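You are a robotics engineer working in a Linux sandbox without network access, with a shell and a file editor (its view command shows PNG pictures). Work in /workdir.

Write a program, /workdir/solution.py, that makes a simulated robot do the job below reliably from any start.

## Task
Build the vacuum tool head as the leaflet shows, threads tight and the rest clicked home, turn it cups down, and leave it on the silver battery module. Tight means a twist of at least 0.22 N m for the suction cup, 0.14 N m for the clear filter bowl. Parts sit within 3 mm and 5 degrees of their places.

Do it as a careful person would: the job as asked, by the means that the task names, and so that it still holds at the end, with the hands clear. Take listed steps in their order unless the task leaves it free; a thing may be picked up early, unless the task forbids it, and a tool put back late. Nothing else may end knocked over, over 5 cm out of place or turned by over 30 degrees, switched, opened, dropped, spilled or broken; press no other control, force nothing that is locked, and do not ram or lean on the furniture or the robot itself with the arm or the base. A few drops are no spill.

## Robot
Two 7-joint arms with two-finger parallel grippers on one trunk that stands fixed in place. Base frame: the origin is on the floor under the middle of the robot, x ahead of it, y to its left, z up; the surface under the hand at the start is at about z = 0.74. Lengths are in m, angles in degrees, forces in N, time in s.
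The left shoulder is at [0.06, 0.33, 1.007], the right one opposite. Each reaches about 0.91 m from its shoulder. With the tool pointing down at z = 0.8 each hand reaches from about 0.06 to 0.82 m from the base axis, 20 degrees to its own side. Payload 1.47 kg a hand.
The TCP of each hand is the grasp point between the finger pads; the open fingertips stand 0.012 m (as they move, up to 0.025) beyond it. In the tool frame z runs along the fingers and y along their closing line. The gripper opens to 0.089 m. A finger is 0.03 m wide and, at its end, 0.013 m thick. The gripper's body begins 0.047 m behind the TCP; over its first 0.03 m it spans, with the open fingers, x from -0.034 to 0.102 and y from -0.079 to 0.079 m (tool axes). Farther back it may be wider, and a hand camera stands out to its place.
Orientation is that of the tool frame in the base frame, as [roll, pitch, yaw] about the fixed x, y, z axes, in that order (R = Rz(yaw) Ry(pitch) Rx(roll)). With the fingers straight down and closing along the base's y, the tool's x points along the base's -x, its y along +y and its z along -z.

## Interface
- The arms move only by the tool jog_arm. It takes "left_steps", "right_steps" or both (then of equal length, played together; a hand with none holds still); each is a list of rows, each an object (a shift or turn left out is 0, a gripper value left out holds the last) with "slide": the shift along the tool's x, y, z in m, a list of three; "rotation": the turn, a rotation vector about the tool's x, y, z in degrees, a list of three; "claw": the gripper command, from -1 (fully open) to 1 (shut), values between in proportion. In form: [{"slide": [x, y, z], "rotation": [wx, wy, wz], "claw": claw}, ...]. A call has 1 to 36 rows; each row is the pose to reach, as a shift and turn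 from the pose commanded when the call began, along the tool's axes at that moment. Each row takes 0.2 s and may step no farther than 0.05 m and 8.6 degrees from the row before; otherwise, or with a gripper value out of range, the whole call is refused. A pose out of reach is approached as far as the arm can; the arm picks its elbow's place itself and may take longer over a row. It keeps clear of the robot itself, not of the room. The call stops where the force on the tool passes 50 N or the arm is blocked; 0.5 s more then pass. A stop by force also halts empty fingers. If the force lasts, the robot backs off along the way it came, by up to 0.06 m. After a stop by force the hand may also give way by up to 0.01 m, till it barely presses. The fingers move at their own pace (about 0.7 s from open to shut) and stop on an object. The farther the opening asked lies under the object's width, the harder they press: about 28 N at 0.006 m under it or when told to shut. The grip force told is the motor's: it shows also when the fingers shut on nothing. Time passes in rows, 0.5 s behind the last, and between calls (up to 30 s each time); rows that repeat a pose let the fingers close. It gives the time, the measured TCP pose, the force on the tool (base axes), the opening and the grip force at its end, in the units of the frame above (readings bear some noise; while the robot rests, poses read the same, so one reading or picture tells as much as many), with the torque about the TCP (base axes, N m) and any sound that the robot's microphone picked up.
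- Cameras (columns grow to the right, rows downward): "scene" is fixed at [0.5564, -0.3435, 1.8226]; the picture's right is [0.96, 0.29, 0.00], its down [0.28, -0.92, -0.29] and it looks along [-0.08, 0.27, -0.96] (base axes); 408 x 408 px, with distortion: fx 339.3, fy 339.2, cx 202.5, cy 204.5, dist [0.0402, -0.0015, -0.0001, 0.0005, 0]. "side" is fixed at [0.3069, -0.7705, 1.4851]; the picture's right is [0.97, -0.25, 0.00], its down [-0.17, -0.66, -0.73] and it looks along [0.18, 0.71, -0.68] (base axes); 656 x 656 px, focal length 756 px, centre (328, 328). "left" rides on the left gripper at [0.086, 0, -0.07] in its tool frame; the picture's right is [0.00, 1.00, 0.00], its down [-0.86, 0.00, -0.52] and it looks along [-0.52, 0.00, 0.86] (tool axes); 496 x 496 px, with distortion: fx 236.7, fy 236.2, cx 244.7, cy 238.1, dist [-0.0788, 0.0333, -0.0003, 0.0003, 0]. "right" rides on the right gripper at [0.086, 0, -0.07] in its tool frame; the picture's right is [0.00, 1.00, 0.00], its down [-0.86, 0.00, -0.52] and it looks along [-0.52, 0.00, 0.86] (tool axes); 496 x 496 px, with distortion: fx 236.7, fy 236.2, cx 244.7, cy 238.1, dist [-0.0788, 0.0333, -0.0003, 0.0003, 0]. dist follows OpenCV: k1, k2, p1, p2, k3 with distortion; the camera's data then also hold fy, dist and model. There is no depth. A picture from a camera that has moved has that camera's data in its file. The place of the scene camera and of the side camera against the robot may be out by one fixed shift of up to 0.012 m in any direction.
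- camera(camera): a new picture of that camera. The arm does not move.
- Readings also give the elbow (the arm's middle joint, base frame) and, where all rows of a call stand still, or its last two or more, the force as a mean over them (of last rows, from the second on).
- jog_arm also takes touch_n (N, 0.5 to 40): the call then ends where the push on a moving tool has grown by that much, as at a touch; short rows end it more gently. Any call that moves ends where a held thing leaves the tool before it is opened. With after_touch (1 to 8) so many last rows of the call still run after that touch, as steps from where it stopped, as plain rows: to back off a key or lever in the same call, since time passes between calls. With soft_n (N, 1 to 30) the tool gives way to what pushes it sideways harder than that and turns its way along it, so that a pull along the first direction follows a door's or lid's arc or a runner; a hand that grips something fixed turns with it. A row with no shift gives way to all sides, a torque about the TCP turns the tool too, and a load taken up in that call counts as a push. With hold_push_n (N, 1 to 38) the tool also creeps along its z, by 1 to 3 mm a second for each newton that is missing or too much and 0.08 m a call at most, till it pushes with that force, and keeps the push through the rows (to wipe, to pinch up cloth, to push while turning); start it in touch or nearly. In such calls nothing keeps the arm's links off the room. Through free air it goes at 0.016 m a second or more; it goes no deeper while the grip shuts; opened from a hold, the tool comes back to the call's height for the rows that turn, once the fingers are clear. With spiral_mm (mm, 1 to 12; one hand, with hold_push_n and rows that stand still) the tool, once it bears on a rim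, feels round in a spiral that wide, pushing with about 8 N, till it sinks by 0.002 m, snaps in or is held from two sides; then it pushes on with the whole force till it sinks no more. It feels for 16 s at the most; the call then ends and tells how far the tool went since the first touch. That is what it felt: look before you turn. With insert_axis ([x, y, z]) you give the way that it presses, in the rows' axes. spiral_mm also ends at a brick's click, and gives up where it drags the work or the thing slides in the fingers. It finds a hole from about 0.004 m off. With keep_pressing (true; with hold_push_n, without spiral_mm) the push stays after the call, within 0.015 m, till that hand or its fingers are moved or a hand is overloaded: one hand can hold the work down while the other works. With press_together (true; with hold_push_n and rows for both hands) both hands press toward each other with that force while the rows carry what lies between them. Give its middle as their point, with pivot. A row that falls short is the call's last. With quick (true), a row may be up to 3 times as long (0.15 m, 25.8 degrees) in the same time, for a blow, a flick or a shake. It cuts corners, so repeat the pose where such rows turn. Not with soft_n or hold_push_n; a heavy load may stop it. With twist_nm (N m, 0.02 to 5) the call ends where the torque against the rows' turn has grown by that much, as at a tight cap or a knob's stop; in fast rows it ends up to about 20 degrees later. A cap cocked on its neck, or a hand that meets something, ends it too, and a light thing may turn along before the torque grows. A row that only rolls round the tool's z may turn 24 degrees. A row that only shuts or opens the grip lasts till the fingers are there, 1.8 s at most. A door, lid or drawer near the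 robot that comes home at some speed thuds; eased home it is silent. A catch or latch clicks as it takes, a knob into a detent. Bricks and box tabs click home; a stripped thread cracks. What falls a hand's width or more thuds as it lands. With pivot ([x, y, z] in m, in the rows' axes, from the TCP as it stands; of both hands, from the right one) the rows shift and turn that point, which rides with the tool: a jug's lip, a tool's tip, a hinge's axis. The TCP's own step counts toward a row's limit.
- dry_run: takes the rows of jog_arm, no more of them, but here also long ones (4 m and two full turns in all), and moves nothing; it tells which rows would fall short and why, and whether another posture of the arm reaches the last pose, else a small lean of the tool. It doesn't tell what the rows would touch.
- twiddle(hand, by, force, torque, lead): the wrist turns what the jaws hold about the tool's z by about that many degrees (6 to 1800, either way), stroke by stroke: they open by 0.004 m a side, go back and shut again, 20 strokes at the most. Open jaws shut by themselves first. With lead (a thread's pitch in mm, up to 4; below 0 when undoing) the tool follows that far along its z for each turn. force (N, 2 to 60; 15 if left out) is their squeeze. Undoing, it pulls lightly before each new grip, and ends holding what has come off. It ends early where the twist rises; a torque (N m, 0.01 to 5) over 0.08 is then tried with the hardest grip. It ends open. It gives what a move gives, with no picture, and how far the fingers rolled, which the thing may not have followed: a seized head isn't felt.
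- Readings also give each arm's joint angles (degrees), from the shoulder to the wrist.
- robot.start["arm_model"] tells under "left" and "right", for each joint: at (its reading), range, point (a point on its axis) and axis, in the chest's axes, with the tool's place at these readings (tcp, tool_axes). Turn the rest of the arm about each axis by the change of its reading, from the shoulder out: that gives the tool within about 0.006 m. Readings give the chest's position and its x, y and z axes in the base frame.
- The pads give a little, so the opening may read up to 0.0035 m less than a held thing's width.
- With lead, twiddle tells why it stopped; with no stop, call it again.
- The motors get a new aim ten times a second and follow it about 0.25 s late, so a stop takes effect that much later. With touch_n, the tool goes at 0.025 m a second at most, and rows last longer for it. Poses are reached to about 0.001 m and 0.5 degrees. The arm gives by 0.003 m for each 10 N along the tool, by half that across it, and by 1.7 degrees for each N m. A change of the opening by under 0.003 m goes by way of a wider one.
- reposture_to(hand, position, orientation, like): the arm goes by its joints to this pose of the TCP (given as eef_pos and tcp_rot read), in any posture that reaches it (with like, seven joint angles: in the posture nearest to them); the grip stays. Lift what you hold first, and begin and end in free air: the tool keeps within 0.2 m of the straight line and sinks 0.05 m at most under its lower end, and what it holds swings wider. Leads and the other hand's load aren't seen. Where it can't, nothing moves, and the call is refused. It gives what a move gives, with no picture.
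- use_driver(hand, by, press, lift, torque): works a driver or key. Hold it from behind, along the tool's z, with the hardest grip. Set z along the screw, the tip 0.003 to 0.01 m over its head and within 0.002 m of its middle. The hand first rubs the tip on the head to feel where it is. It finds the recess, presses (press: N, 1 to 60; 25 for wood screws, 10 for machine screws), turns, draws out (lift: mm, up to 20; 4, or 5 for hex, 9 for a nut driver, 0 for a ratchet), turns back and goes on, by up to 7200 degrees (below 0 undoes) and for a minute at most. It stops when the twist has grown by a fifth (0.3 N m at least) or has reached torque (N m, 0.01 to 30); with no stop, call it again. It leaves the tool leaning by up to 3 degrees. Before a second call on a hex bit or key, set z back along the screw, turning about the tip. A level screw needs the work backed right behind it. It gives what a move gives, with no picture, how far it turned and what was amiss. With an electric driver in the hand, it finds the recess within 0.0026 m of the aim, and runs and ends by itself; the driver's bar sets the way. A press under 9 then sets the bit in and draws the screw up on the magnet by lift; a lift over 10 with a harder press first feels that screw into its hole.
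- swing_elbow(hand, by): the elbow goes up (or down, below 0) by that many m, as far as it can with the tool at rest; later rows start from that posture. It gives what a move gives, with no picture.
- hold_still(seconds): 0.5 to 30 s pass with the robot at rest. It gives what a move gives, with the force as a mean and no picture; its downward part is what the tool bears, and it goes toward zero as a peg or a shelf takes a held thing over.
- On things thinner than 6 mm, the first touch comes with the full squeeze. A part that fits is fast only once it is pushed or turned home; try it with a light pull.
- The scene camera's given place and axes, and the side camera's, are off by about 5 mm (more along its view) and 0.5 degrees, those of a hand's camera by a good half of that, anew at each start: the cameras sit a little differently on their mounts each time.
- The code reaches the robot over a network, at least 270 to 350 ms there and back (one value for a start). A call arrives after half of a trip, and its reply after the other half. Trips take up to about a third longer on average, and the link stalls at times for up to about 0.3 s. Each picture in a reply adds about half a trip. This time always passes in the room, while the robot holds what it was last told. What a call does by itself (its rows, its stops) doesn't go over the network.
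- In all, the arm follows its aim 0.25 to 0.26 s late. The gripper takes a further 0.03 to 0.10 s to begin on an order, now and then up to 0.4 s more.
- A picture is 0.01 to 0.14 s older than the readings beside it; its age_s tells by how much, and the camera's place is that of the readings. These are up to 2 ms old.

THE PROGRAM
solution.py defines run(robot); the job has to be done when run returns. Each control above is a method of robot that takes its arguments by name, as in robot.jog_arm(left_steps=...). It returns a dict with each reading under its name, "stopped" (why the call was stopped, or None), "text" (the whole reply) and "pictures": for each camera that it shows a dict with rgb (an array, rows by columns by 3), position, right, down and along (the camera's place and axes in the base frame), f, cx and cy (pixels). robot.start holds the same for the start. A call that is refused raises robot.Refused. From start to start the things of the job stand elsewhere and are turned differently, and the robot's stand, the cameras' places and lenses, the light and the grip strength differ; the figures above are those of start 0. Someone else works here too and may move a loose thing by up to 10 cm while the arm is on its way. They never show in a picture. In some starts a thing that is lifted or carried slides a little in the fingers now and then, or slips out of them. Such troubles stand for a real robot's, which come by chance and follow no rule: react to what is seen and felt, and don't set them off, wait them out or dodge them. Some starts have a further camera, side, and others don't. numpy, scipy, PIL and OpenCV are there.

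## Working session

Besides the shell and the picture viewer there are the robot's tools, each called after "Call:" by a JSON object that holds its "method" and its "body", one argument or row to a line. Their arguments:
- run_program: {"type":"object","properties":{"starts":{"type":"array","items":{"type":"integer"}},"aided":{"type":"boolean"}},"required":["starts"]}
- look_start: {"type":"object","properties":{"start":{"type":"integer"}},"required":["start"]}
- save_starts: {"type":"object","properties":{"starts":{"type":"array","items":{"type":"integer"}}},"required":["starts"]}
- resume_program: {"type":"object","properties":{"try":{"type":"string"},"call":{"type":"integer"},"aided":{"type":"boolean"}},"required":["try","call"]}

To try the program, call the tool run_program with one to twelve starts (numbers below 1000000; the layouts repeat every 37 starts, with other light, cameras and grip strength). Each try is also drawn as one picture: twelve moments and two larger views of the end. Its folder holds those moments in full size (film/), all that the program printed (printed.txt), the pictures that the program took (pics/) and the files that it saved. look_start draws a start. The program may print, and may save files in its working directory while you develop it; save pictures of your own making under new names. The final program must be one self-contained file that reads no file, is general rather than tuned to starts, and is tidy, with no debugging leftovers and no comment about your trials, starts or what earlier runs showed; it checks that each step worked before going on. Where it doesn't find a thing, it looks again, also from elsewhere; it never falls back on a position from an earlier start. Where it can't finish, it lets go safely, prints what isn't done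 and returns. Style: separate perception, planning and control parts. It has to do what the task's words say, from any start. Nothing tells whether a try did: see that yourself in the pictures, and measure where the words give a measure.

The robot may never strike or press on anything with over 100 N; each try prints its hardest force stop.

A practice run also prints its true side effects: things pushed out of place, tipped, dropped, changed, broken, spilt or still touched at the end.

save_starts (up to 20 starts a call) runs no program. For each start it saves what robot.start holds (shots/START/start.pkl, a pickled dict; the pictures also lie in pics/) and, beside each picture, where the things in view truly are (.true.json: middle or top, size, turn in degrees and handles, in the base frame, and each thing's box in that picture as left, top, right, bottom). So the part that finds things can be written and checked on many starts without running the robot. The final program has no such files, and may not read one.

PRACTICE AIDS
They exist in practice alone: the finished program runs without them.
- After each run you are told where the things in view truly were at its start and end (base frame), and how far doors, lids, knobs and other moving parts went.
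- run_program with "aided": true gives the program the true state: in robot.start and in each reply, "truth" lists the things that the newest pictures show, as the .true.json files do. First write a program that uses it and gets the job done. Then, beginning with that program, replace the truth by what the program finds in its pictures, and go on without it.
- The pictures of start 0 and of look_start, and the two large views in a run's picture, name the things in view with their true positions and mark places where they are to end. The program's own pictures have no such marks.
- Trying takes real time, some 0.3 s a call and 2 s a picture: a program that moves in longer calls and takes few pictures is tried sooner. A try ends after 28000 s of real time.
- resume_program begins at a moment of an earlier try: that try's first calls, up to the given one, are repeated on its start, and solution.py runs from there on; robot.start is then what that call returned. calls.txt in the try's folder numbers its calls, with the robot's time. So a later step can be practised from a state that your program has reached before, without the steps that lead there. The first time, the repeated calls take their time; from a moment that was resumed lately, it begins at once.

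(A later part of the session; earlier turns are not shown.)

```bash
cd /workdir && cat src/d_planning.py src/e_control.py
```

```text
# ======================================================================================
# Planning
# ======================================================================================

ARM_LENGTH, WRIST_LENGTH, WRIST_OFFSET = 0.649, 0.247, 0.076
SWINGS = np.arange(-150, 151, 10)   # how far the camera may turn from pointing away from the shoulder
TRAVEL_Z = BENCH_Z + 0.17
HOVER = 0.05
HANDOVER = np.array([0.42, 0.0, BENCH_Z + 0.26])
PICK_PLAY, RELEASE_PLAY = 0.016, 0.012      # how much wider than a part the fingers open
PAD_INSET = 0.008                           # from the fingertips to where the pads should bear


# -------------------------------------------------------------------- reach and room

def spare_reach(shoulder, pose):
    """How much farther the arm could stretch at this tool pose."""
    axis, outward = pose.R[:, 2], pose.p - shoulder
    wrist = pose.p - WRIST_LENGTH * axis - WRIST_OFFSET * unit(outward - axis * (outward @ axis))
    return ARM_LENGTH - float(np.linalg.norm(wrist - shoulder))


def overhead(pose):
    return pose.shifted(UP * max(TRAVEL_Z - pose.p[2], 0))


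def in_reach(shoulder, pose, spare=0.01):
    """Whether the arm reaches the pose and the travelling height over it, without folding up."""
    return (min(spare_reach(shoulder, pose), spare_reach(shoulder, overhead(pose))) > spare
            and apart(pose.p - WRIST_LENGTH * pose.R[:, 2], shoulder) > 0.19)


@lru_cache
def hand_points(opening):
    solids = gripper_solids(opening)
    return np.concatenate([solid.filled(0.007 if index < 4 else 0.016) for index, solid in enumerate(solids)])


def clearance(tool, opening, obstacles):
    """The least distance between the hand at this pose and the obstacles."""
    points = tool(hand_points(opening))
    least = points[:, 2].min() - BENCH_Z + 0.01
    for body in obstacles:
        near = points[((points > body.corners.min(0) - 0.02) & (points < body.corners.max(0) + 0.02)).all(1)]
        least = min(least, body.distance(near).min() if len(near) else 0.02)
    return least


def yaws_at(hand, point):
    return heading(point - hand.shoulder) + SWINGS


def effort(hand, pose, opening, obstacles, least_room=MM):
    """What a tool pose costs: more if it is turned, tilted or tight, and without end if it will not do."""
    swing = abs(hand.swing_of(pose))
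    if swing > SWINGS[-1] + 5 or not in_reach(hand.shoulder, pose):
        return np.inf
    room = clearance(pose, opening, obstacles)
    tilt = np.degrees(np.arccos(np.clip(-pose.R[2, 2], -1, 1)))
    return swing / 400 + tilt / 40 + 1.5 * max(1 - room / 0.012, 0) ** 2 if room > least_room else np.inf


@dataclass
class Approach:
    """A tool pose at which a hand can get at the work."""
    hand: object
    pose: Pose
    cost: float

    def resembles(self, other):
        change = self.pose.change_to(other.pose)
        return self.hand is other.hand and np.linalg.norm(change[:3]) < 0.02 and np.linalg.norm(change[3:]) < 0.6


def approaches(hand, poses, opening, obstacles, least_room=MM):
    return [Approach(hand, pose, effort(hand, pose, opening, obstacles, least_room)) for pose in poses]


def free_spots(bench, obstacles, near, wanted_room):
    """Places on the bench with room around them, the roomy ones near the given point first."""
    closed = cv2.morphologyEx(bench.astype(np.uint8), cv2.MORPH_CLOSE, np.ones((11, 11)))
    inland = cv2.distanceTransform(closed, cv2.DIST_L2, 3) * Grid.CELL > 0.05
    spots = Grid.points(BENCH_Z)[::5, ::5][(inland & bench)[::5, ::5]]
    room = np.min([body.distance(spots + UP * 0.02) for body in obstacles], axis=0)
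    cost = np.linalg.norm(spots - near, axis=1) + 6 * np.maximum(wanted_room - room, 0)
    return [spots[index] for index in np.argsort(cost) if room[index] > 0.035]


# -------------------------------------------------------------------- picking

@dataclass
class Pick(Approach):
    """A grasp of a part that is so wide there. The footing is the plane that it will be put down on."""
    part: Part
    width: float
    footing: Pose


def grasp_pose(kind, foot, yaw, tilt=0.0):
    """The tool pose that holds an upright part, its lowest finger corner staying over the part's foot."""
    cos, sin = np.cos(np.radians(tilt)), abs(np.sin(np.radians(tilt)))
    height = foot[2] + PAD_INSET * cos + max(kind.grip, 0.004 + FINGER_HALF_WIDTH * sin)
    pads = tool_pose((foot[0], foot[1], height), yaw, tilt)
    return pads.shifted(-pads.R[:, 2] * (fingertip(kind.width) - PAD_INSET))


def upright_picks(part, hand, obstacles, tilts):
    kind, foot = part.kind, part.pose.p
    for tilt, yaw in product(tilts, yaws_at(hand, foot)):
        pose = grasp_pose(kind, foot, yaw, tilt)
        cost = effort(hand, pose, kind.width + PICK_PLAY, obstacles) + np.linalg.norm(hand.pose.p - foot)
        yield Pick(hand, pose, cost, part, kind.width, Pose(foot, turn("z", yaw)))


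def fallen_pick(part, hand, obstacles, axes, up, width, aside=0.0):
    """The grasp with these tool axes, for putting the part down with the direction up turned upward."""
    kind, (across, closing, along) = part.kind, axes.T
    waist = part.pose(UP * kind.height * 0.75) if kind is CUP and not part.inverted else part.middle
    tips = waist + along * PAD_INSET + np.cross(closing, UP) * aside
    foot = (part.body.corners @ up).min()
    for direction, floor in ((UP, max(part.ground.level + 0.002, waist[2] - 0.012)), (up, foot + 0.002)):
        lowest = tips @ direction - FINGER_HALF_WIDTH * abs(across @ direction)
        tips = tips + direction * max(floor - lowest, 0)
    pose = Pose(tips - along * fingertip(width), axes)
    footing = Pose(part.middle + up * (foot - part.middle @ up), np.c_[np.cross(up, closing), -closing, up])
    cost = max(effort(hand, pose.shifted(UP * lift), width + PICK_PLAY, obstacles) for lift in (0, 0.012))
    return Pick(hand, pose, cost + abs(aside) * 40 + apart(hand.shoulder, waist), part, width, footing)


def righting_picks(part, hand, obstacles):
    """Grasps that lean so far over a lying part that the hand can stand it up; one that is
    upside down they turn onto its side."""
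    axis = part.pose.R[:, 2]
    for yaw in yaws_at(hand, part.middle)[::3] if part.inverted else [heading(-axis)]:
        up = -turn("z", yaw)[:, 0] if part.inverted else axis
        axes = tool_pose(part.middle, yaw, min(15 + np.degrees(np.arccos(up[2])) / 2, 65)).R
        pick = fallen_pick(part, hand, obstacles, axes, up, part.kind.width)
        if abs(hand.swing_of(pick.pose)) < 70 and pick.cost < 3:
            yield pick


def shifting_picks(part, hand, obstacles):
    """Grasps for moving a fallen part, as it lies, to a better place: across its axis or by its ends."""
    kind, axis = part.kind, part.pose.R[:, 2]
    grasps = [(yaw, kind.width) for yaw in yaws_at(hand, part.middle)[::2]]
    if not part.inverted:
        grasps = [(heading(axis) + side, kind.width) for side in (0, 180)]
        grasps += [(heading(axis) + side, kind.height) for side in (90, -90) if abs(axis[2]) < 0.3]
    for (yaw, width), tilt, aside in product(grasps, (-20, 0, 20, 40), (-0.009, 0, 0.009)):
        yield fallen_pick(part, hand, obstacles, tool_pose(part.middle, yaw, tilt).R, UP, width, aside)


# -------------------------------------------------------------------- turning

def longest_arc(free):
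    """The longest run of SWINGS that are free, as (highest, lowest); tightening goes from the first to the second."""
    best, first = (0, 0), None
    for swing, is_free in zip(SWINGS, free):
        first = (swing if first is None else first) if is_free else None
        if is_free and swing - first > best[0] - best[1]:
            best = (swing, first)
    return best


def turning_poses(hand, part, obstacles):
    """The hand's poses around the part at each of the SWINGS, and which of them are free."""
    poses = [grasp_pose(part.kind, part.pose.p, yaw) for yaw in yaws_at(hand, part.pose.p)]
    free = [clearance(pose, part.kind.width + RELEASE_PLAY, obstacles) > 0.003 for pose in poses]
    return poses, np.array(free) & in_reach(hand.shoulder, poses[0], 0.002)


@dataclass
class Stroke(Approach):
    """A hand at the start of its arc around a part."""
    arc: tuple


def stroke(hand, part, free):
    """The longest stroke through the free swings; the shorter it is, the more it costs."""
    arc = longest_arc(free)
    pose = grasp_pose(part.kind, part.pose.p, heading(part.pose.p - hand.shoulder) + arc[0])
    return Stroke(hand, pose, -min(arc[0] - arc[1], 170) / 100 if arc[0] - arc[1] >= 40 else np.inf, arc)


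def lone_strokes(part, hands, obstacles):
    for hand in hands:
        way = stroke(hand, part, turning_poses(hand, part, obstacles)[1])
        way.cost += 2 * apart(hand.pose.p, part.pose.p)
        yield way


def arms_apart(one, pose, other, other_pose):
    """The least horizontal distance between the lines from two wrists to their shoulders."""
    shares = np.linspace(0, 1, 20)[:, None]
    a, b = (((tool.p - WRIST_LENGTH * tool.R[:, 2]) * (1 - shares) + hand.shoulder * shares)[:, :2]
            for hand, tool in ((one, pose), (other, other_pose)))
    return np.linalg.norm(a[:, None] - b, axis=2).min()


@dataclass
class Hold(Approach):
    """A hand on a part of the frame, and the stroke that this leaves to the other hand."""
    anchor: Part
    stroke: Stroke


def holds(part, anchors, hands, obstacles):
    """The ways to hold one of the anchors while the other hand turns the part."""
    for turner, holder in (hands, hands[::-1]):
        poses, free = turning_poses(turner, part, obstacles)
        swept = np.concatenate([pose(hand_points(part.kind.width + RELEASE_PLAY)[::3]) for pose in poses])
        for anchor, tilt, swing in product(anchors if free.any() else (), (0, 25, 40, 55), range(-90, 91, 30)):
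            opening = anchor.kind.width + PICK_PLAY
            pose = grasp_pose(anchor.kind, anchor.pose.p, heading(anchor.pose.p - holder.shoulder) + swing, tilt)
            between = arms_apart(turner, poses[0], holder, pose)
            room = clearance(pose, opening, obstacles) if between > 0.15 and in_reach(holder.shoulder, pose, 0.015) else 0
            if room > 0.004:
                gaps = Body(gripper_solids(opening), pose).distance(swept).reshape(len(poses), -1).min(1)
                turning = stroke(turner, part, free & (gaps > 0.03))
                cost = turning.cost - 4 * min(between, 0.25) - 50 * min(room, 0.007) + abs(swing) / 400 + tilt / 200
                yield Hold(holder, pose, cost, anchor, turning)


# ======================================================================================
# Control
# ======================================================================================

class Link:
    """The robot's controls, with the latest readings and the sounds heard."""

    def __init__(self, robot):
        self.robot, self.readings, self.sounds = robot, robot.start, ""

    def call(self, control, **arguments):
        try:
            self.readings = getattr(self.robot, control)(**arguments)
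        except self.robot.Refused as refusal:
            raise Setback(f"{control} was refused: {refusal}") from refusal
        self.sounds += f" {self.readings.get('heard', '')}"
        return self.readings

    def can_play(self, **steps):
        """Whether the arms would reach every row; nothing moves."""
        try:
            return "fall short" not in self.robot.dry_run(**steps)["text"]
        except self.robot.Refused:
            return False


def row(step, opening=None):
    """A jog_arm row for a step in the tool's frame."""
    fields = {"slide": step.p.tolist(), "rotation": Rotation.from_matrix(step.R).as_rotvec(degrees=True).tolist()}
    if opening is not None:
        fields["claw"] = float(np.clip(1 - 2 * opening / FULL_OPENING, -1, 1))
    return fields


def line(start, goal, step, spin=0.0, turn_step=8.0):
    """Poses along a straight line; spin is the part of the turn that goes about the vertical."""
    spun = Pose(start.p, turn("z", spin) @ start.R)
    change = spun.change_to(goal)
    angle = abs(spin) + np.degrees(np.linalg.norm(change[3:]))
    count = 1 + int(max(np.linalg.norm(change[:3]) / step, angle / turn_step))
    poses = []
    for share in np.arange(1, count + 1) / count:
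        pose = spun.varied(share * change)
        poses.append(Pose(pose.p, turn("z", (share - 1) * spin) @ pose.R))
    return poses


class Hand:
    """One arm with its gripper and camera."""

    def __init__(self, link, name):
        self.link, self.name = link, name
        self.side = 1 if name == "left" else -1
        start = link.robot.start
        self.shoulder = np.array(start["chest position"]) + start["arm_model"][name]["point"][0]
        self.parking = tool_pose((0.33, self.side * 0.48, BENCH_Z + 0.31), self.side * 30)
        self.mount, self.balance = Mount(), BENCH_RGB
        self.aim = self.pose    # estimate of the commanded pose, which rows are counted from

    # ---------------------------------------------------------------- sensing

    def read(self, key):
        return self.link.readings[f"{self.name}_{key}"]

    @property
    def pose(self):
        return Pose(self.read("eef_pos"), turn("xyz", self.read("tcp_rot")))

    @property
    def opening(self):
        return self.read("opening")

    @property
    def body(self):
        return Body(gripper_solids(self.opening), self.pose)

    def swing_of(self, pose):
        """How far the camera is turned from pointing away from the shoulder."""
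        return wrap(tool_yaw(pose) - heading(pose.p - self.shoulder))

    @property
    def is_wound(self):
        """Whether the arm has worked itself round, far from its plain posture."""
        joints = self.read("joint angles")
        return abs(joints[2]) > 85

    def push(self):
        """The mean upward force on the resting tool."""
        return self.link.call("hold_still", seconds=0.8)[f"{self.name}_mean force"][2]

    def view_of(self, picture):
        balance = bench_colour(picture["rgb"])
        self.balance = self.balance if balance is None else balance
        return View(picture, self.mount, self.balance, self.opening)

    def look(self):
        return self.view_of(self.link.robot.camera(camera=self.name)["pictures"][self.name])

    # ---------------------------------------------------------------- moving

    def play(self, steps, opening=None, **options):
        """Plays steps from the commanded pose as one call; tells why they were stopped, if they were."""
        stopped = self.link.call("jog_arm", **{f"{self.name}_steps": [row(step, opening) for step in steps]},
                                 **options)["stopped"]
        meant = self.aim @ steps[-1]
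        error = self.pose.change_to(meant)
        arrived = not stopped and np.linalg.norm(error[:3]) < 2 * MM and np.linalg.norm(error[3:]) < 0.02
        self.aim = self.pose.varied(0.6 * error) if arrived else self.pose
        return stopped

    def follow(self, poses, opening=None, **options):
        """Moves through the poses, one for each row."""
        for first in range(0, len(poses), 20):
            back = self.aim.inverse()
            stopped = self.play([back @ pose for pose in poses[first:first + 20]], opening, **options)
            if stopped or np.linalg.norm(self.pose.p - poses[first:first + 20][-1].p) > 0.012:
                return stopped or "it fell short"
        return None

    def move(self, goal, opening=None, step=0.025, **options):
        return self.follow(line(self.aim, goal, step), opening, **options)

    def carry(self, goal, opening=None):
        """Moves gently in a straight line that has to be free."""
        stopped = self.follow(line(self.aim, goal, 0.015, turn_step=5) + [goal], opening)
        if stopped:
            raise Setback(f"the {self.name} hand did not get there: {stopped}")

    def feel_to(self, goal, force=4.0, step=0.004):
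        """Moves slowly toward the goal; tells whether a touch ended the move."""
        return bool(self.move(goal, step=step, touch_n=force))

    def settle(self, goal):
        """Moves to a goal close by, and corrects what is left sideways."""
        for _ in range(3):
            if self.follow(line(self.aim, goal, 0.004) + [goal], touch_n=5):
                raise Setback(f"the {self.name} hand met something")
            if apart(self.pose.p, goal.p) < 0.5 * MM:
                return

    def rise(self, height=None):
        goal = overhead(self.aim) if height is None else self.aim.shifted(UP * height)
        stopped = goal.p[2] > self.aim.p[2] + MM and self.move(goal, step=0.015)
        if stopped:
            raise Setback(f"the {self.name} hand was stopped on its way up: {stopped}")

    def route(self, goal):
        """Poses across to over the goal at a safe height, turning the way that the wrist allows."""
        up, over = overhead(self.aim), overhead(goal)
        spin = (self.swing_of(over) - self.swing_of(up)
                + wrap(heading(over.p - self.shoulder) - heading(up.p - self.shoulder)))
        return line(up, over, 0.03, spin)

    def reaches(self, goal):
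        """Whether the arm, as it stands, can travel to the goal."""
        back, poses = self.aim.inverse(), [overhead(self.aim), *self.route(goal)[::3], overhead(goal), goal]
        return self.link.can_play(**{f"{self.name}_steps": [row(back @ pose) for pose in poses]})

    def travel(self, goal, opening=None):
        """Goes up, across, and feels its way down."""
        self.rise()
        stopped = self.follow(self.route(goal), opening)
        if not stopped and overhead(goal).p[2] > goal.p[2] + MM:
            stopped = self.move(goal, step=0.01, touch_n=6)
        if not stopped and np.linalg.norm(self.pose.p - goal.p) > 0.004:
            stopped = self.move(goal)
        if stopped or np.linalg.norm(self.pose.p - goal.p) > 0.004:
            raise Setback(f"the {self.name} hand did not get there: {stopped or 'it fell short'}")

    def descend(self, goal, approach):
        """Lines up that far over the goal, and goes straight down to it with a light touch."""
        above = goal.shifted(UP * approach)
        if self.follow(line(self.aim, above, 0.004) + line(above, goal, 0.005) + [goal], touch_n=5):
            raise Setback(f"the fingers of the {self.name} hand met something")

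    def reposture(self, goal):
        """Goes by the joints, in free air, into the posture with the elbow up."""
        like = [-self.side * heading(goal.p - self.shoulder), 0, 0, 110, 0, 70, 0]
        self.link.call("reposture_to", hand=self.name, position=goal.p.tolist(), like=[float(x) for x in like],
                       orientation=Rotation.from_matrix(goal.R).as_euler("xyz", degrees=True).tolist())
        self.aim = self.pose

    def park(self):
        if np.linalg.norm(self.pose.p - self.parking.p) > 0.02:
            self.travel(self.parking)
        if self.is_wound:
            self.reposture(self.parking)

    def withdraw(self):
        """Lets go, and gets clear: upward if the fingers point down, and backward if they are level."""
        if self.read("grip_force") > 5:
            self.set_opening(min(self.opening + 0.008, FULL_OPENING))
        if self.pose.R[2, 2] > -0.4:
            self.carry(self.aim @ Pose(-UP * 0.1))
            self.carry(tool_pose(self.aim.p + (0, self.side * 0.12, 0), 0))
        self.rise()

    def roll(self, degrees, step=22.0, pitch=0.0, **options):
        """Turns about the tool's axis, following a thread; tells why it was stopped, if it was."""
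        calls = 1 + int(abs(degrees) / min(160, 30 * step))
        count = 1 + int(abs(degrees) / calls / step)
        angles = np.arange(1, count + 1) * degrees / calls / count
        for _ in range(calls):
            stopped = self.play([Pose(UP * pitch * angle / 360, turn("z", angle)) for angle in angles], **options)
            if stopped:
                return stopped
        return None

    def wrench(self, torque, pitch):
        """Twists what the fingers hold with their hardest grip; tells why it was stopped, if it was."""
        stopped = self.link.call("twiddle", hand=self.name, by=30, force=60, torque=torque, lead=pitch / MM)["stopped"]
        self.aim = self.pose
        return stopped

    def wind_back(self, goal, degrees):
        """Turns the open fingers back by about that many degrees, and ends at the goal."""
        self.roll(-degrees)
        if self.move(goal, step=0.005):
            raise Setback(f"the {self.name} hand met something")

    def set_opening(self, opening):
        self.play([Pose()], opening)

    def grasp(self, width):
        """Shuts the fingers and makes sure that they hold something that wide."""
        self.set_opening(0)
        if not self.holds(width):
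            raise Setback(f"the {self.name} hand shut to {self.opening / MM:.0f} mm instead of {width / MM:.0f}")

    def holds(self, width):
        return -0.001 - 0.2 * width < self.opening - width < 0.004


@dataclass
class Grip:
    """A part in a hand. held is the pose, in the tool frame, of the footing that it will be put down on;
    stance is the part's pose on that footing."""
    hand: Hand
    kind: Kind
    width: float
    held: Pose
    stance: Pose = field(default_factory=Pose)

    @property
    def pose(self):
        return self.hand.pose @ self.held

    @property
    def height(self):
        """Of the footing over the bench, in millimetres."""
        return (self.pose.p[2] - BENCH_Z) / MM

    @property
    def is_kept(self):
        return self.hand.holds(self.width)

    def part_at(self, tool):
        return Part(self.kind, tool @ self.held @ self.stance)

    def tool_at(self, foot, yaw):
        """The tool pose that stands the footing on a point."""
        return Pose(foot, turn("z", yaw)) @ self.held.inverse()

    def check(self):
        if not self.is_kept:
            raise Setback(f"the {self.kind.name} is no longer in the hand")
```

```bash
cd /workdir && cat src/f_scene.py; cat devtail.py
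```

```text
# ======================================================================================
# What is known of the things on the bench
# ======================================================================================

class Scene:
    def __init__(self):
        self.seats = leaflet_seats()
        self.frame = self.module = self.leaflet = self.bench = None
        self.parts = []

    # ---------------------------------------------------------------- the frame and its seats

    def on_seat(self, seat, height=None, frame=None):
        return Part(seat.kind, (frame or self.frame) @ Pose(seat.point(height or seat.height)))

    def assembly_at(self, frame):
        return [Body(FRAME, frame)] + [self.on_seat(seat, frame=frame).body for seat in self.seats if seat.height]

    @property
    def fixtures(self):
        return self.assembly_at(self.frame) + [Body(MODULE, self.module)]

    def obstacles(self, but=None):
        loose = [part.body for part in self.parts if part is not but]
        return self.fixtures + loose + ([self.leaflet] if self.leaflet else [])

    @property
    def next_seat(self):
        return next((seat for seat in self.seats if not seat.height), None)

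    @property
    def cups_down(self):
        return self.frame.R[2, 2] < -0.99

    @property
    def delivered(self):
        """Whether the head stands with all its cups on the module's top."""
        lips = self.module.inverse()(self.frame([(x * MM, y * MM, HEAD_HEIGHT) for x, y in STUDS]))
        return (np.abs(lips - UP * MODULE_HEIGHT) < [*(MODULE[0].high[:2] - 0.015), 0.008]).all()

    def track_frame(self, view, blockers=(), pivot=None):
        """Follows the frame through small moves, or through a turn about a pivot that was screwed on."""
        blockers = [*blockers, *(part.body for part in self.parts), Body(MODULE, self.module)]
        trials = [(self.frame, (6, 4, 2.5, 1.5)), (self.frame, (20, 14, 9, 6, 4, 2.5, 1.5))]
        if pivot is not None:
            trials += [(self.frame @ Pose(pivot, turn("z", -angle)) @ Pose(-pivot), (10, 7, 4, 2.5, 1.5))
                       for angle in range(4, 25, 4)]
        for guess, reaches in trials:
            fit = fit_model([view], self.assembly_at, guess, PLANAR, reaches, blockers)
            note('frame', self.frame.change_to(fit.pose)[[0, 1, 5]] * [1000, 1000, 57.3], '%.2f' % fit.support, fit.count)  # DEV
            if fit.support > 0.55 and fit.count > 100:
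                self.frame = fit.pose
                return
        self.frame = search_frame([view], self.assembly_at) or self.frame
        raise Setback("the frame is not where it was")

    def find_frame(self, views):
        """Finds the frame where it was or elsewhere, and the finished head also cups down."""
        fit = fit_model(views, self.assembly_at, self.frame, PLANAR, (4, 3, 2, 1.5))
        found = fit.pose if fit.support > 0.55 and not self.cups_down else None
        found = found or (None if self.next_seat else search_head(views)) or search_frame(views, self.assembly_at)
        note('find frame %.2f' % fit.support, found and (found.p * 1000, found.yaw, found.R[2, 2]))  # DEV
        if found is None:
            raise Setback("the frame is not to be seen")
        self.frame = found

    def height_on(self, seat, views, heights):
        """The height of a part that the views show on the seat near one of the heights; None if there is none."""
        others = [Body(FRAME, self.frame)] + [self.on_seat(other).body for other in self.seats
                                              if other.height and other is not seat and other.kind is not FILTER]
        fit = max((fit_model(views, lambda pose: [Body(seat.kind.solids, pose)], self.on_seat(seat, height).pose,
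                             SEATED, (4, 2.5, 1.5), others, step=MM) for height in heights), key=lambda fit: fit.support)
        note('sits', seat.kind.name, self.frame.inverse()(fit.pose.p) * 1000 - [*seat.at, 0], heights, '%.2f' % fit.support, fit.count)  # DEV
        return (fit.pose.p[2] - BENCH_Z) / MM if fit.support > 0.6 and fit.count > 40 else None

    def is_seated(self, seat, views):
        height = self.height_on(seat, views, [seat.height])
        return height is not None and abs(height - seat.height) < 3

    def check_next_seat(self, views):
        """Looks whether a part that was let go has come to rest on the seat that it was meant for."""
        seat = self.next_seat
        height = self.height_on(seat, views, (seat.home, seat.home + seat.thread, seat.mouth - 1))
        if height is not None and height < seat.home + 2 and not seat.thread:
            seat.height = seat.home
        elif height is not None:
            self.parts.append(self.on_seat(seat, height))

    # ---------------------------------------------------------------- loose parts

    def loose(self, kind):
        return [part for part in self.parts if part.kind is kind]

    def missing(self, kind):
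        return sum(seat.kind is kind and not seat.height for seat in self.seats) - len(self.loose(kind))

    @property
    def missing_kinds(self):
        return [kind for kind in KINDS if self.missing(kind) > 0]

    def finder(self, views, ground=ON_BENCH, around=None):
        """A finder for parts on the bench or on the frame; around is a part that may be on a seat."""
        if ground is ON_BENCH:
            return PartFinder(views, self.fixtures, ground)
        bodies = [Body([solid], self.frame) for solid in FRAME[2:]] + self.fixtures[1:]
        bodies = [body for body in bodies if around is None or apart(body.corners.mean(0), around.middle) > 0.005]
        return PartFinder(views, bodies, ground)

    def is_unclaimed(self, place, ground):
        """Whether a part that is not yet known could be at this place on the ground."""
        over_plate = (np.abs(self.frame.inverse()(place)) < FRAME[0].high + 0.005)[:2].all()
        return ((ground is ON_BENCH or over_plate)
                and all(apart(place, part.middle) > part.kind.radius + 0.004 for part in self.parts))

    def search_parts(self, views, ground, leans_of, least):
        """Adds the missing parts that the views show at the leans of their kinds."""
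        finder = self.finder(views, ground) if self.missing_kinds else None
        for part in distinct([part for kind in self.missing_kinds for part in finder.find(
                kind, leans_of(kind), lambda place: self.is_unclaimed(place, ground), least)]):
            if self.missing(part.kind) > 0 and not any(overlap(part, other) for other in self.parts):
                self.parts.append(part)
                note('found', part.kind.name, part.middle * 1000, '%.2f' % part.score, part.pose.R[:, 2])  # DEV

    def update_parts(self, views):
        """Forgets the parts whose places are bare and looks for missing ones that stand on the bench."""
        finder = self.finder(views)
        self.parts = [part for part in self.parts if not finder.is_gone(part)]
        self.search_parts(views, ON_BENCH, lambda kind: [lean for lean in (0, *kind.leans) if not lean % 180], 0.72)

    def search_fallen(self, views, least):
        for ground in (ON_BENCH, ON_PLATE):
            self.search_parts(views, ground, lambda kind: (0, *kind.leans), least)

    def reexamine(self, part, views):
        """Replaces what is known of a part by what close views show, however it leans."""
        self.parts.remove(part)
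        kind, readings = part.kind, []
        for ground in (ON_BENCH, ON_PLATE):
            finder = self.finder(views, ground)
            for seen in finder.find(kind, (0, 45, *kind.leans), least=0.3, where=lambda place: (
                    apart(place, part.middle) < 0.05 and self.is_unclaimed(place, ground))):
                readings.append(seen if seen.upright or seen.inverted else finder.refine(seen, TUMBLING))
        if not readings:
            raise Setback(f"the {kind.name} is not where it was")
        self.parts.append(likeliest(readings))
        note('examined', kind.name, self.parts[-1].middle * 1000, self.parts[-1].pose.R[:, 2], [(round(p.score, 2), round(p.evidence)) for p in readings])  # DEV
        return self.parts[-1]




# ---- development harness
import pickle as _pickle, time as _time, traceback as _tb, sys as _sys
np.set_printoptions(precision=2, suppress=True, linewidth=200)
class _Proxy:
    def __init__(s, robot):
        s._r = robot; s.start = robot.start; s.log = [('start', {}, robot.start)]; s.Refused = robot.Refused; s.out = open('trace.txt', 'w'); s.n = 0
    def __getattr__(s, name):
        def f(**kw):
            who = [fr.name for fr in _tb.extract_stack()[:-1] if fr.name not in ('call', 'play', 'follow', 'experiment', 'f', 'run', '<module>', '_run_code', '_run_module_as_main', '_main', 'attempt', 'do', 'build')]
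            r = getattr(s._r, name)(**kw)
            if name != 'dry_run': s.n += 1
            s.log.append((name, kw, r))
            h = kw.get('hand') or kw.get('camera') or ('left' if 'left_steps' in kw else 'right')
            txt = '%d %s %s %s %s' % (s.n, h[0], name, '>'.join(who[-3:]), {k: v for k, v in kw.items() if k not in ('hand', 'camera', 'left_steps', 'right_steps', 'position', 'orientation', 'like')} or '')
            if name == 'dry_run':
                if 'short' in r['text']: s.note('dry', r['text'][:200])
                return r
            if h + '_eef_pos' in r:
                ex = [l[:230] for l in r['text'].split('\n') if not l.startswith(('clock', 'left_', 'right_', 'chest', 'left j', 'right j', 'stops so', 'stopped in'))]
                txt += ' t=%.0f p%s r%s F%s T%s o%.1f g%.0f %s' % (r['clock'], np.array(r[h + '_eef_pos']) * 1000, r[h + '_tcp_rot'], np.round(r.get(h + '_mean force', r[h + '_wrist_force']), 1), r[h + '_wrist_torque'], r[h + '_opening'] * 1000, r[h + '_grip_force'], ' | '.join(ex) + ' ' + str(r['stopped'] or '')[:70])
            s.out.write(txt + '\n'); s.out.flush()
            return r
        return f
    def note(s, *a):
        t = '   # ' + ' '.join(str(x) for x in a); s.out.write(t + '\n'); s.out.flush()
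    def dump(s):
        _pickle.dump(s.log, open('log.pkl', 'wb'))
_main = globals().get('experiment') or run
def run(robot):
    global note
    p = _Proxy(robot); note = p.note
    try: _main(p)
    finally:
        p.dump(); print('cpu %.0f' % _time.process_time())
def tr(robot,*names,near=None,fallen=False):
    r=next((x[2] for x in robot.log[::-1] if 'truth' in x[2]),{}); out=[]
    for t in r.get('truth',[]):
        if fallen and not (t.get('tilt') or 'frame' in t['name']): continue
        if any(n in t['name'] for n in names) and (near is None or apart(t.get('centre',t.get('top')),near)<0.13): out.append('%s %s y%s t%s %s'%(t['name'].split()[-1],t.get('centre'),t['yaw'],t.get('tilt'),t.get('foot_top_z')))
    note(*out)
```

```bash
cd /workdir && sed -n 1,290p src/g_job.py
```

```text
# ======================================================================================
# The job
# ======================================================================================

TORQUE_MARGIN = 1.6
TRIES = 6
# Places from which the bench is looked over, as (x, y, tilt) for the right and the left hand; the sets take turns.
OUTLOOKS = [([(0.47, -0.33, 25), (0.6, -0.1, 25)], [(0.47, 0.33, 25), (0.66, 0.26, 25), (0.55, 0.07, 25)]),
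            ([(0.66, -0.36, 25), (0.7, -0.08, 30), (0.35, -0.1, 0)], [(0.34, 0.2, 0), (0.55, 0.5, 25), (0.7, 0.12, 30)])]


class Job:
    def __init__(self, robot):
        self.link = Link(robot)
        self.right, self.left = self.hands = Hand(self.link, "right"), Hand(self.link, "left")
        self.scene = Scene()
        self.grip = None
        self.outlooks = cycle(OUTLOOKS)
        self.latest, self.failed = None, []     # the approach in use, and those that ended in a setback

    def other(self, hand):
        return self.right if hand is self.left else self.left

    def choose(self, ways):
        """The cheapest way that the arm can go, with the other arm out of it; None if there is none."""
        ways = [way for way in ways if way.cost < np.inf]
        ways.sort(key=lambda way: way.cost + sum(way.resembles(failed) for failed in self.failed))
        for way in ways[:16]:
            self.other(way.hand).park()
            if way.hand.reaches(way.pose):
                self.latest = way
                return way
            note('unreachable', way.hand.name, way.pose.p * 1000, way.pose.R[:, 2], tool_yaw(way.pose))  # DEV
        return None

    # ---------------------------------------------------------------- looking

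    def wide_views(self):
        views = []
        for hand, outlooks in zip(self.hands, next(self.outlooks)):
            self.other(hand).park()
            for x, y, tilt in outlooks:
                place = np.array([x, y, BENCH_Z + 0.31])
                hand.travel(tool_pose(place, heading(place - hand.shoulder), tilt), FULL_OPENING)
                views.append(hand.look())
        return views

    def views_around(self, point, hand=None):
        """Three views of a point from close by."""
        hand = hand or min(self.hands, key=lambda hand: apart(hand.shoulder, point) + 0.2 * apart(hand.pose.p, point))
        self.other(hand).park()
        outward, views = heading(point - hand.shoulder), []
        for swing, tilt in ((-85, 0), (0, 25), (85, 0)):
            pose = tool_pose((*point[:2], TRAVEL_Z), outward + swing, tilt)
            pose = pose.shifted(-turn("z", outward + swing)[:, 0] * 0.025)
            shifts = sorted(np.arange(-0.4, 0.2, 0.01), key=abs)
            poses = [pose.shifted(turn("z", outward)[:, 0] * shift) for shift in shifts]
            hand.travel(next((pose for pose in poses if in_reach(hand.shoulder, pose, 0.025)), hand.parking), FULL_OPENING)
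            views.append(hand.look())
        return views

    def survey(self):
        """Finds everything, and learns from the frame how each hand camera sits."""
        scene = self.scene
        for hand in self.hands:
            hand.reposture(hand.parking)
        wide = self.wide_views()
        frame, module = search_frame(wide, scene.assembly_at), search_module(wide)
        if frame is None or module is None:
            raise Setback(f"the {'module' if frame else 'frame'} is not to be seen")
        for hand in self.hands[::-1]:
            hand.mount.pose = Pose()
            far = min((view for view in wide if view.mount is hand.mount), key=lambda view: apart(view.pose.p, frame.p))
            fit = calibrate(self.views_around(frame.p, hand) + [far], scene.assembly_at, frame)
            note('calibrated', hand.name, hand.mount.pose.p * 1000, fit.pose.p * 1000, fit.pose.yaw, fit.support)  # DEV
            if fit.support < 0.65:
                raise Setback("the frame is not where it was")
            frame = fit.pose
        scene.frame, scene.module = frame, search_module(wide) or module
        scene.bench = bare_bench(wide)
        scene.leaflet = search_leaflet(wide, scene.bench, scene.fixtures)
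        scene.update_parts(wide)
        scene.search_fallen(wide, 0.55)

    def look_again(self):
        """Finds the frame and all loose parts anew, wherever and however they have come to rest."""
        scene = self.scene
        wide = self.wide_views()
        scene.find_frame(wide)
        scene.parts = []
        scene.update_parts(wide)
        scene.search_fallen(wide, 0.65)
        if scene.missing_kinds:
            close = self.views_around(scene.frame.p)
            if scene.next_seat.kind in scene.missing_kinds:
                scene.check_next_seat(close)
            scene.search_fallen(close, 0.5)
            scene.search_fallen(wide, 0.45)

    # ---------------------------------------------------------------- moving loose parts

    def take(self, pick):
        """Looks at the part once more from just above, and picks it up."""
        scene, hand, part, opening = self.scene, pick.hand, pick.part, pick.width + PICK_PLAY
        note('TAKE', part.kind.name, hand.name, part.pose.p * 1000, 'yaw %.0f z %s cost %.2f' % (tool_yaw(pick.pose), pick.pose.R[:, 2], pick.cost))  # DEV
        hand.travel(pick.pose.shifted(UP * HOVER), opening)
        view = hand.look()
        seen = scene.finder([view], part.ground, part).pinpoint(part)
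        note('seen', (seen.pose.p - part.pose.p)[:2] * 1000, '%.2f' % seen.score)  # DEV
        scene.update_parts([view])
        if seen.score < 0.3 or part not in scene.parts:
            raise Setback(f"the {part.kind.name} is not where it was")
        moved = seen.pose @ part.pose.inverse()
        if clearance(moved @ pick.pose, opening, scene.obstacles(but=part)) < 0:
            raise Setback(f"something is in the way of the {part.kind.name}")
        hand.descend(moved @ pick.pose, 0.04)
        hand.grasp(pick.width)
        held = hand.pose.inverse() @ moved @ pick.footing
        held.p[1] = 0
        scene.parts.remove(part)
        self.grip = Grip(hand, part.kind, pick.width, held, pick.footing.inverse() @ part.pose)
        hand.rise()

    def release(self):
        hand, width, self.grip = self.grip.hand, self.grip.width, None
        hand.set_opening(width + RELEASE_PLAY)
        hand.rise()

    def set_down(self, near, takers):
        """Puts the held part on a free spot from which one of the takers can go on with it."""
        scene, grip = self.scene, self.grip
        hand, obstacles = grip.hand, scene.obstacles()

        def suits(part):
            if part.upright:
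                return any(in_reach(taker.shoulder, grasp_pose(part.kind, part.pose.p, 0), 0.03) for taker in takers)
            return any(pick.cost < 2.3 for taker in takers for pick in righting_picks(part, taker, obstacles))

        for spot in free_spots(scene.bench, obstacles, near, 0.07 if grip.stance.R[2, 2] > 0.95 else 0.12):
            poses = [grip.tool_at(spot, yaw) for yaw in yaws_at(hand, spot)[::3]]
            poses = [pose for pose in poses if in_reach(hand.shoulder, pose) and suits(grip.part_at(pose))]
            way = self.choose(approaches(hand, poses, grip.width + RELEASE_PLAY, obstacles, 0.007))
            if way:
                note('SET DOWN', spot * 1000, 'yaw %.0f z %s cost %.2f' % (tool_yaw(way.pose), way.pose.R[:, 2], way.cost))  # DEV
                hand.travel(way.pose.shifted(UP * HOVER))
                grip.check()
                hand.feel_to(way.pose.shifted(-UP * 0.005), force=3)
                grip.check()
                note('down at %.1f' % grip.height)  # DEV
                if grip.height < 15:
                    scene.parts.append(grip.part_at(hand.pose.shifted(-UP * grip.height * MM)))
                    self.release()
                    return scene.parts[-1]
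        raise Setback(f"there is no room to put the {grip.kind.name} down")

    def stand_up(self, part):
        """Gets a fallen part upright, if need be by way of a roomier place or of its side."""
        scene = self.scene
        for _ in range(TRIES):
            part = scene.reexamine(part, self.views_around(part.middle))
            if part.upright:
                return
            obstacles = scene.obstacles(but=part)
            pick = (self.choose(pick for hand in self.hands for pick in righting_picks(part, hand, obstacles))
                    or self.choose(pick for hand in self.hands for pick in shifting_picks(part, hand, obstacles)))
            if pick is None:
                raise Setback(f"the fingers cannot get at the fallen {part.kind.name}")
            self.take(pick)
            part = self.set_down(part.middle, self.hands)
        raise Setback(f"the {part.kind.name} does not stay upright")

    def choose_pick(self, parts, hands, tilts):
        return self.choose(pick for part, hand in product(parts, hands)
                           for pick in upright_picks(part, hand, self.scene.obstacles(but=part), tilts))

    def fetch(self, seat):
        """Gets a part for the seat into a hand that reaches the seat, held from straight above."""
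        scene, kind = self.scene, seat.kind
        if not scene.loose(kind):
            raise Setback(f"no {kind.name} is to be seen")
        over_seat = grasp_pose(kind, scene.frame(seat.point(seat.mouth)), 0)
        takers = [hand for hand in self.hands if in_reach(hand.shoulder, over_seat, 0.015)]
        takers = takers or [max(self.hands, key=lambda hand: spare_reach(hand.shoulder, over_seat))]
        parts = [part for part in scene.loose(kind) if part.ground is ON_PLATE] or scene.loose(kind)
        pick = self.choose_pick(parts, takers, [0])
        if pick is None:
            relay = self.choose_pick(parts, self.hands, [0, 15, 25, 35, 45])
            if relay is not None:
                self.take(relay)
                pick = self.choose_pick([self.set_down((relay.part.pose.p + scene.frame.p) / 2, takers)], takers, [0])
        if pick is None:
            raise Setback(f"the {kind.name} cannot be reached")
        self.take(pick)

    # ---------------------------------------------------------------- fitting parts

    def refit_grip(self, view):
        """Measures how the part sits in the fingers now."""
        grip = self.grip
        grip.check()
        fit = fit_in_hand(view, grip.kind, grip.held)
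        change = grip.held.change_to(fit.pose)
        note('in hand', change[:3] * 1000, 'tilt %.1f' % np.degrees(change[4]), '%.2f' % fit.support, fit.count)  # DEV
        if fit.support < 0.4:
            raise Setback(f"the {grip.kind.name} sits askew in the fingers")
        if np.linalg.norm(change[:3]) > 1.5 * MM:
            grip.held = Pose(fit.pose.p, grip.held.R)

    def tool_over(self, seat, height, yaw):
        return self.grip.tool_at(self.scene.frame(seat.point(height)), yaw)

    def lower_into(self, seat, yaw):
        """Lines the held part up with its seat and feels its way down till it rests there."""
        grip, hand, rest = self.grip, self.grip.hand, seat.home + seat.thread

        def is_down(tolerance):
            grip.check()
            return grip.height < rest + tolerance or "snap" in self.link.sounds

        for _ in range(3):
            hand.travel(self.tool_over(seat, max(seat.mouth + 18, 62), yaw))
            view = hand.look()
            self.refit_grip(view)
            self.scene.track_frame(view, [grip.part_at(hand.pose).body])
            self.hook(seat, 'hover')  # DEV
            hand.settle(self.tool_over(seat, seat.mouth + 4, yaw))
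            self.hook(seat, 'mouth')  # DEV
            self.link.sounds, before = "", np.inf
            while not is_down(1.5) and grip.height < before - 1:
                before = grip.height
                hand.feel_to(self.tool_over(seat, rest - 4, yaw), force=3, step=0.002)
            note('rests at %.1f of %.1f' % (grip.height, rest), self.link.sounds)  # DEV
            tolerance = min(4, 0.6 * (seat.mouth - rest))
            if not is_down(tolerance):
                hand.play([Pose()] * 3, hold_push_n=6, spiral_mm=3)
                note('spiral to %.1f' % grip.height, hand.read('wrist_force'), self.link.sounds)  # DEV
            if is_down(tolerance):
                return
        raise Setback(f"the {seat.kind.name} does not go in")

    def hook(self, *what): pass  # DEV
    def is_fast(self, hand):
        """Tries what the hand holds with a light pull."""
        slack = hand.aim.shifted(UP * hand.push() / 2 * MM)
        for lift in (1.6, 3.5):
            hand.move(slack.shifted(UP * lift * MM))
            pull = -hand.push()
            note('pull %.1f at %.1f' % (pull, lift))  # DEV
            if pull > 1.4:
                break
        hand.move(slack)
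        return pull > 1.4

    def click_home(self):
        hand = self.grip.hand
        for _ in range(3):
            if "snap" in self.link.sounds:
                return
            hand.feel_to(hand.aim.shifted(-UP * 0.006), force=7, step=0.001)
            note('pressed to %.1f' % self.grip.height, self.link.sounds)  # DEV
        if "snap" not in self.link.sounds and not self.is_fast(hand):
            raise Setback(f"the {self.grip.kind.name} does not click home")

    def push_on(self, seat):
        """Puts the held part on its seat, where it rests or clicks home; gives the height of its foot."""
        hand = self.grip.hand
        poses = [self.tool_over(seat, seat.home, yaw) for yaw in yaws_at(hand, self.scene.on_seat(seat, seat.home).pose.p)]
        way = self.choose(approaches(hand, poses, seat.kind.width + RELEASE_PLAY, self.scene.obstacles()))
        if way is None:
            raise Setback(f"there is no way to the seat of the {seat.kind.name}")
        self.lower_into(seat, tool_yaw(way.pose))
        if seat.kind.clicks:
            self.click_home()
        return seat.home

    def start_thread(self, seat):
        """Turns the held part onto its thread till a pull shows that it has caught; gives the height of its foot."""
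        hand, kind, rest = self.grip.hand, seat.kind, seat.home + seat.thread
        way = self.choose(lone_strokes(self.scene.on_seat(seat, rest), [hand], self.scene.obstacles()))
        if way is None:
            raise Setback(f"there is no room to turn the {kind.name}")
        self.lower_into(seat, tool_yaw(way.pose))
        arc = way.arc[0] - way.arc[1]
        strokes = max(1, arc // 120)
        angle = min(150, arc / strokes)
        for count in range(1, strokes + 1):
            hand.roll(angle, 12, kind.pitch, hold_push_n=3)
            note('arc', way.arc, 'stroke', angle, 'height %.1f' % self.grip.height)  # DEV
            self.grip.check()
            if self.is_fast(hand):
```

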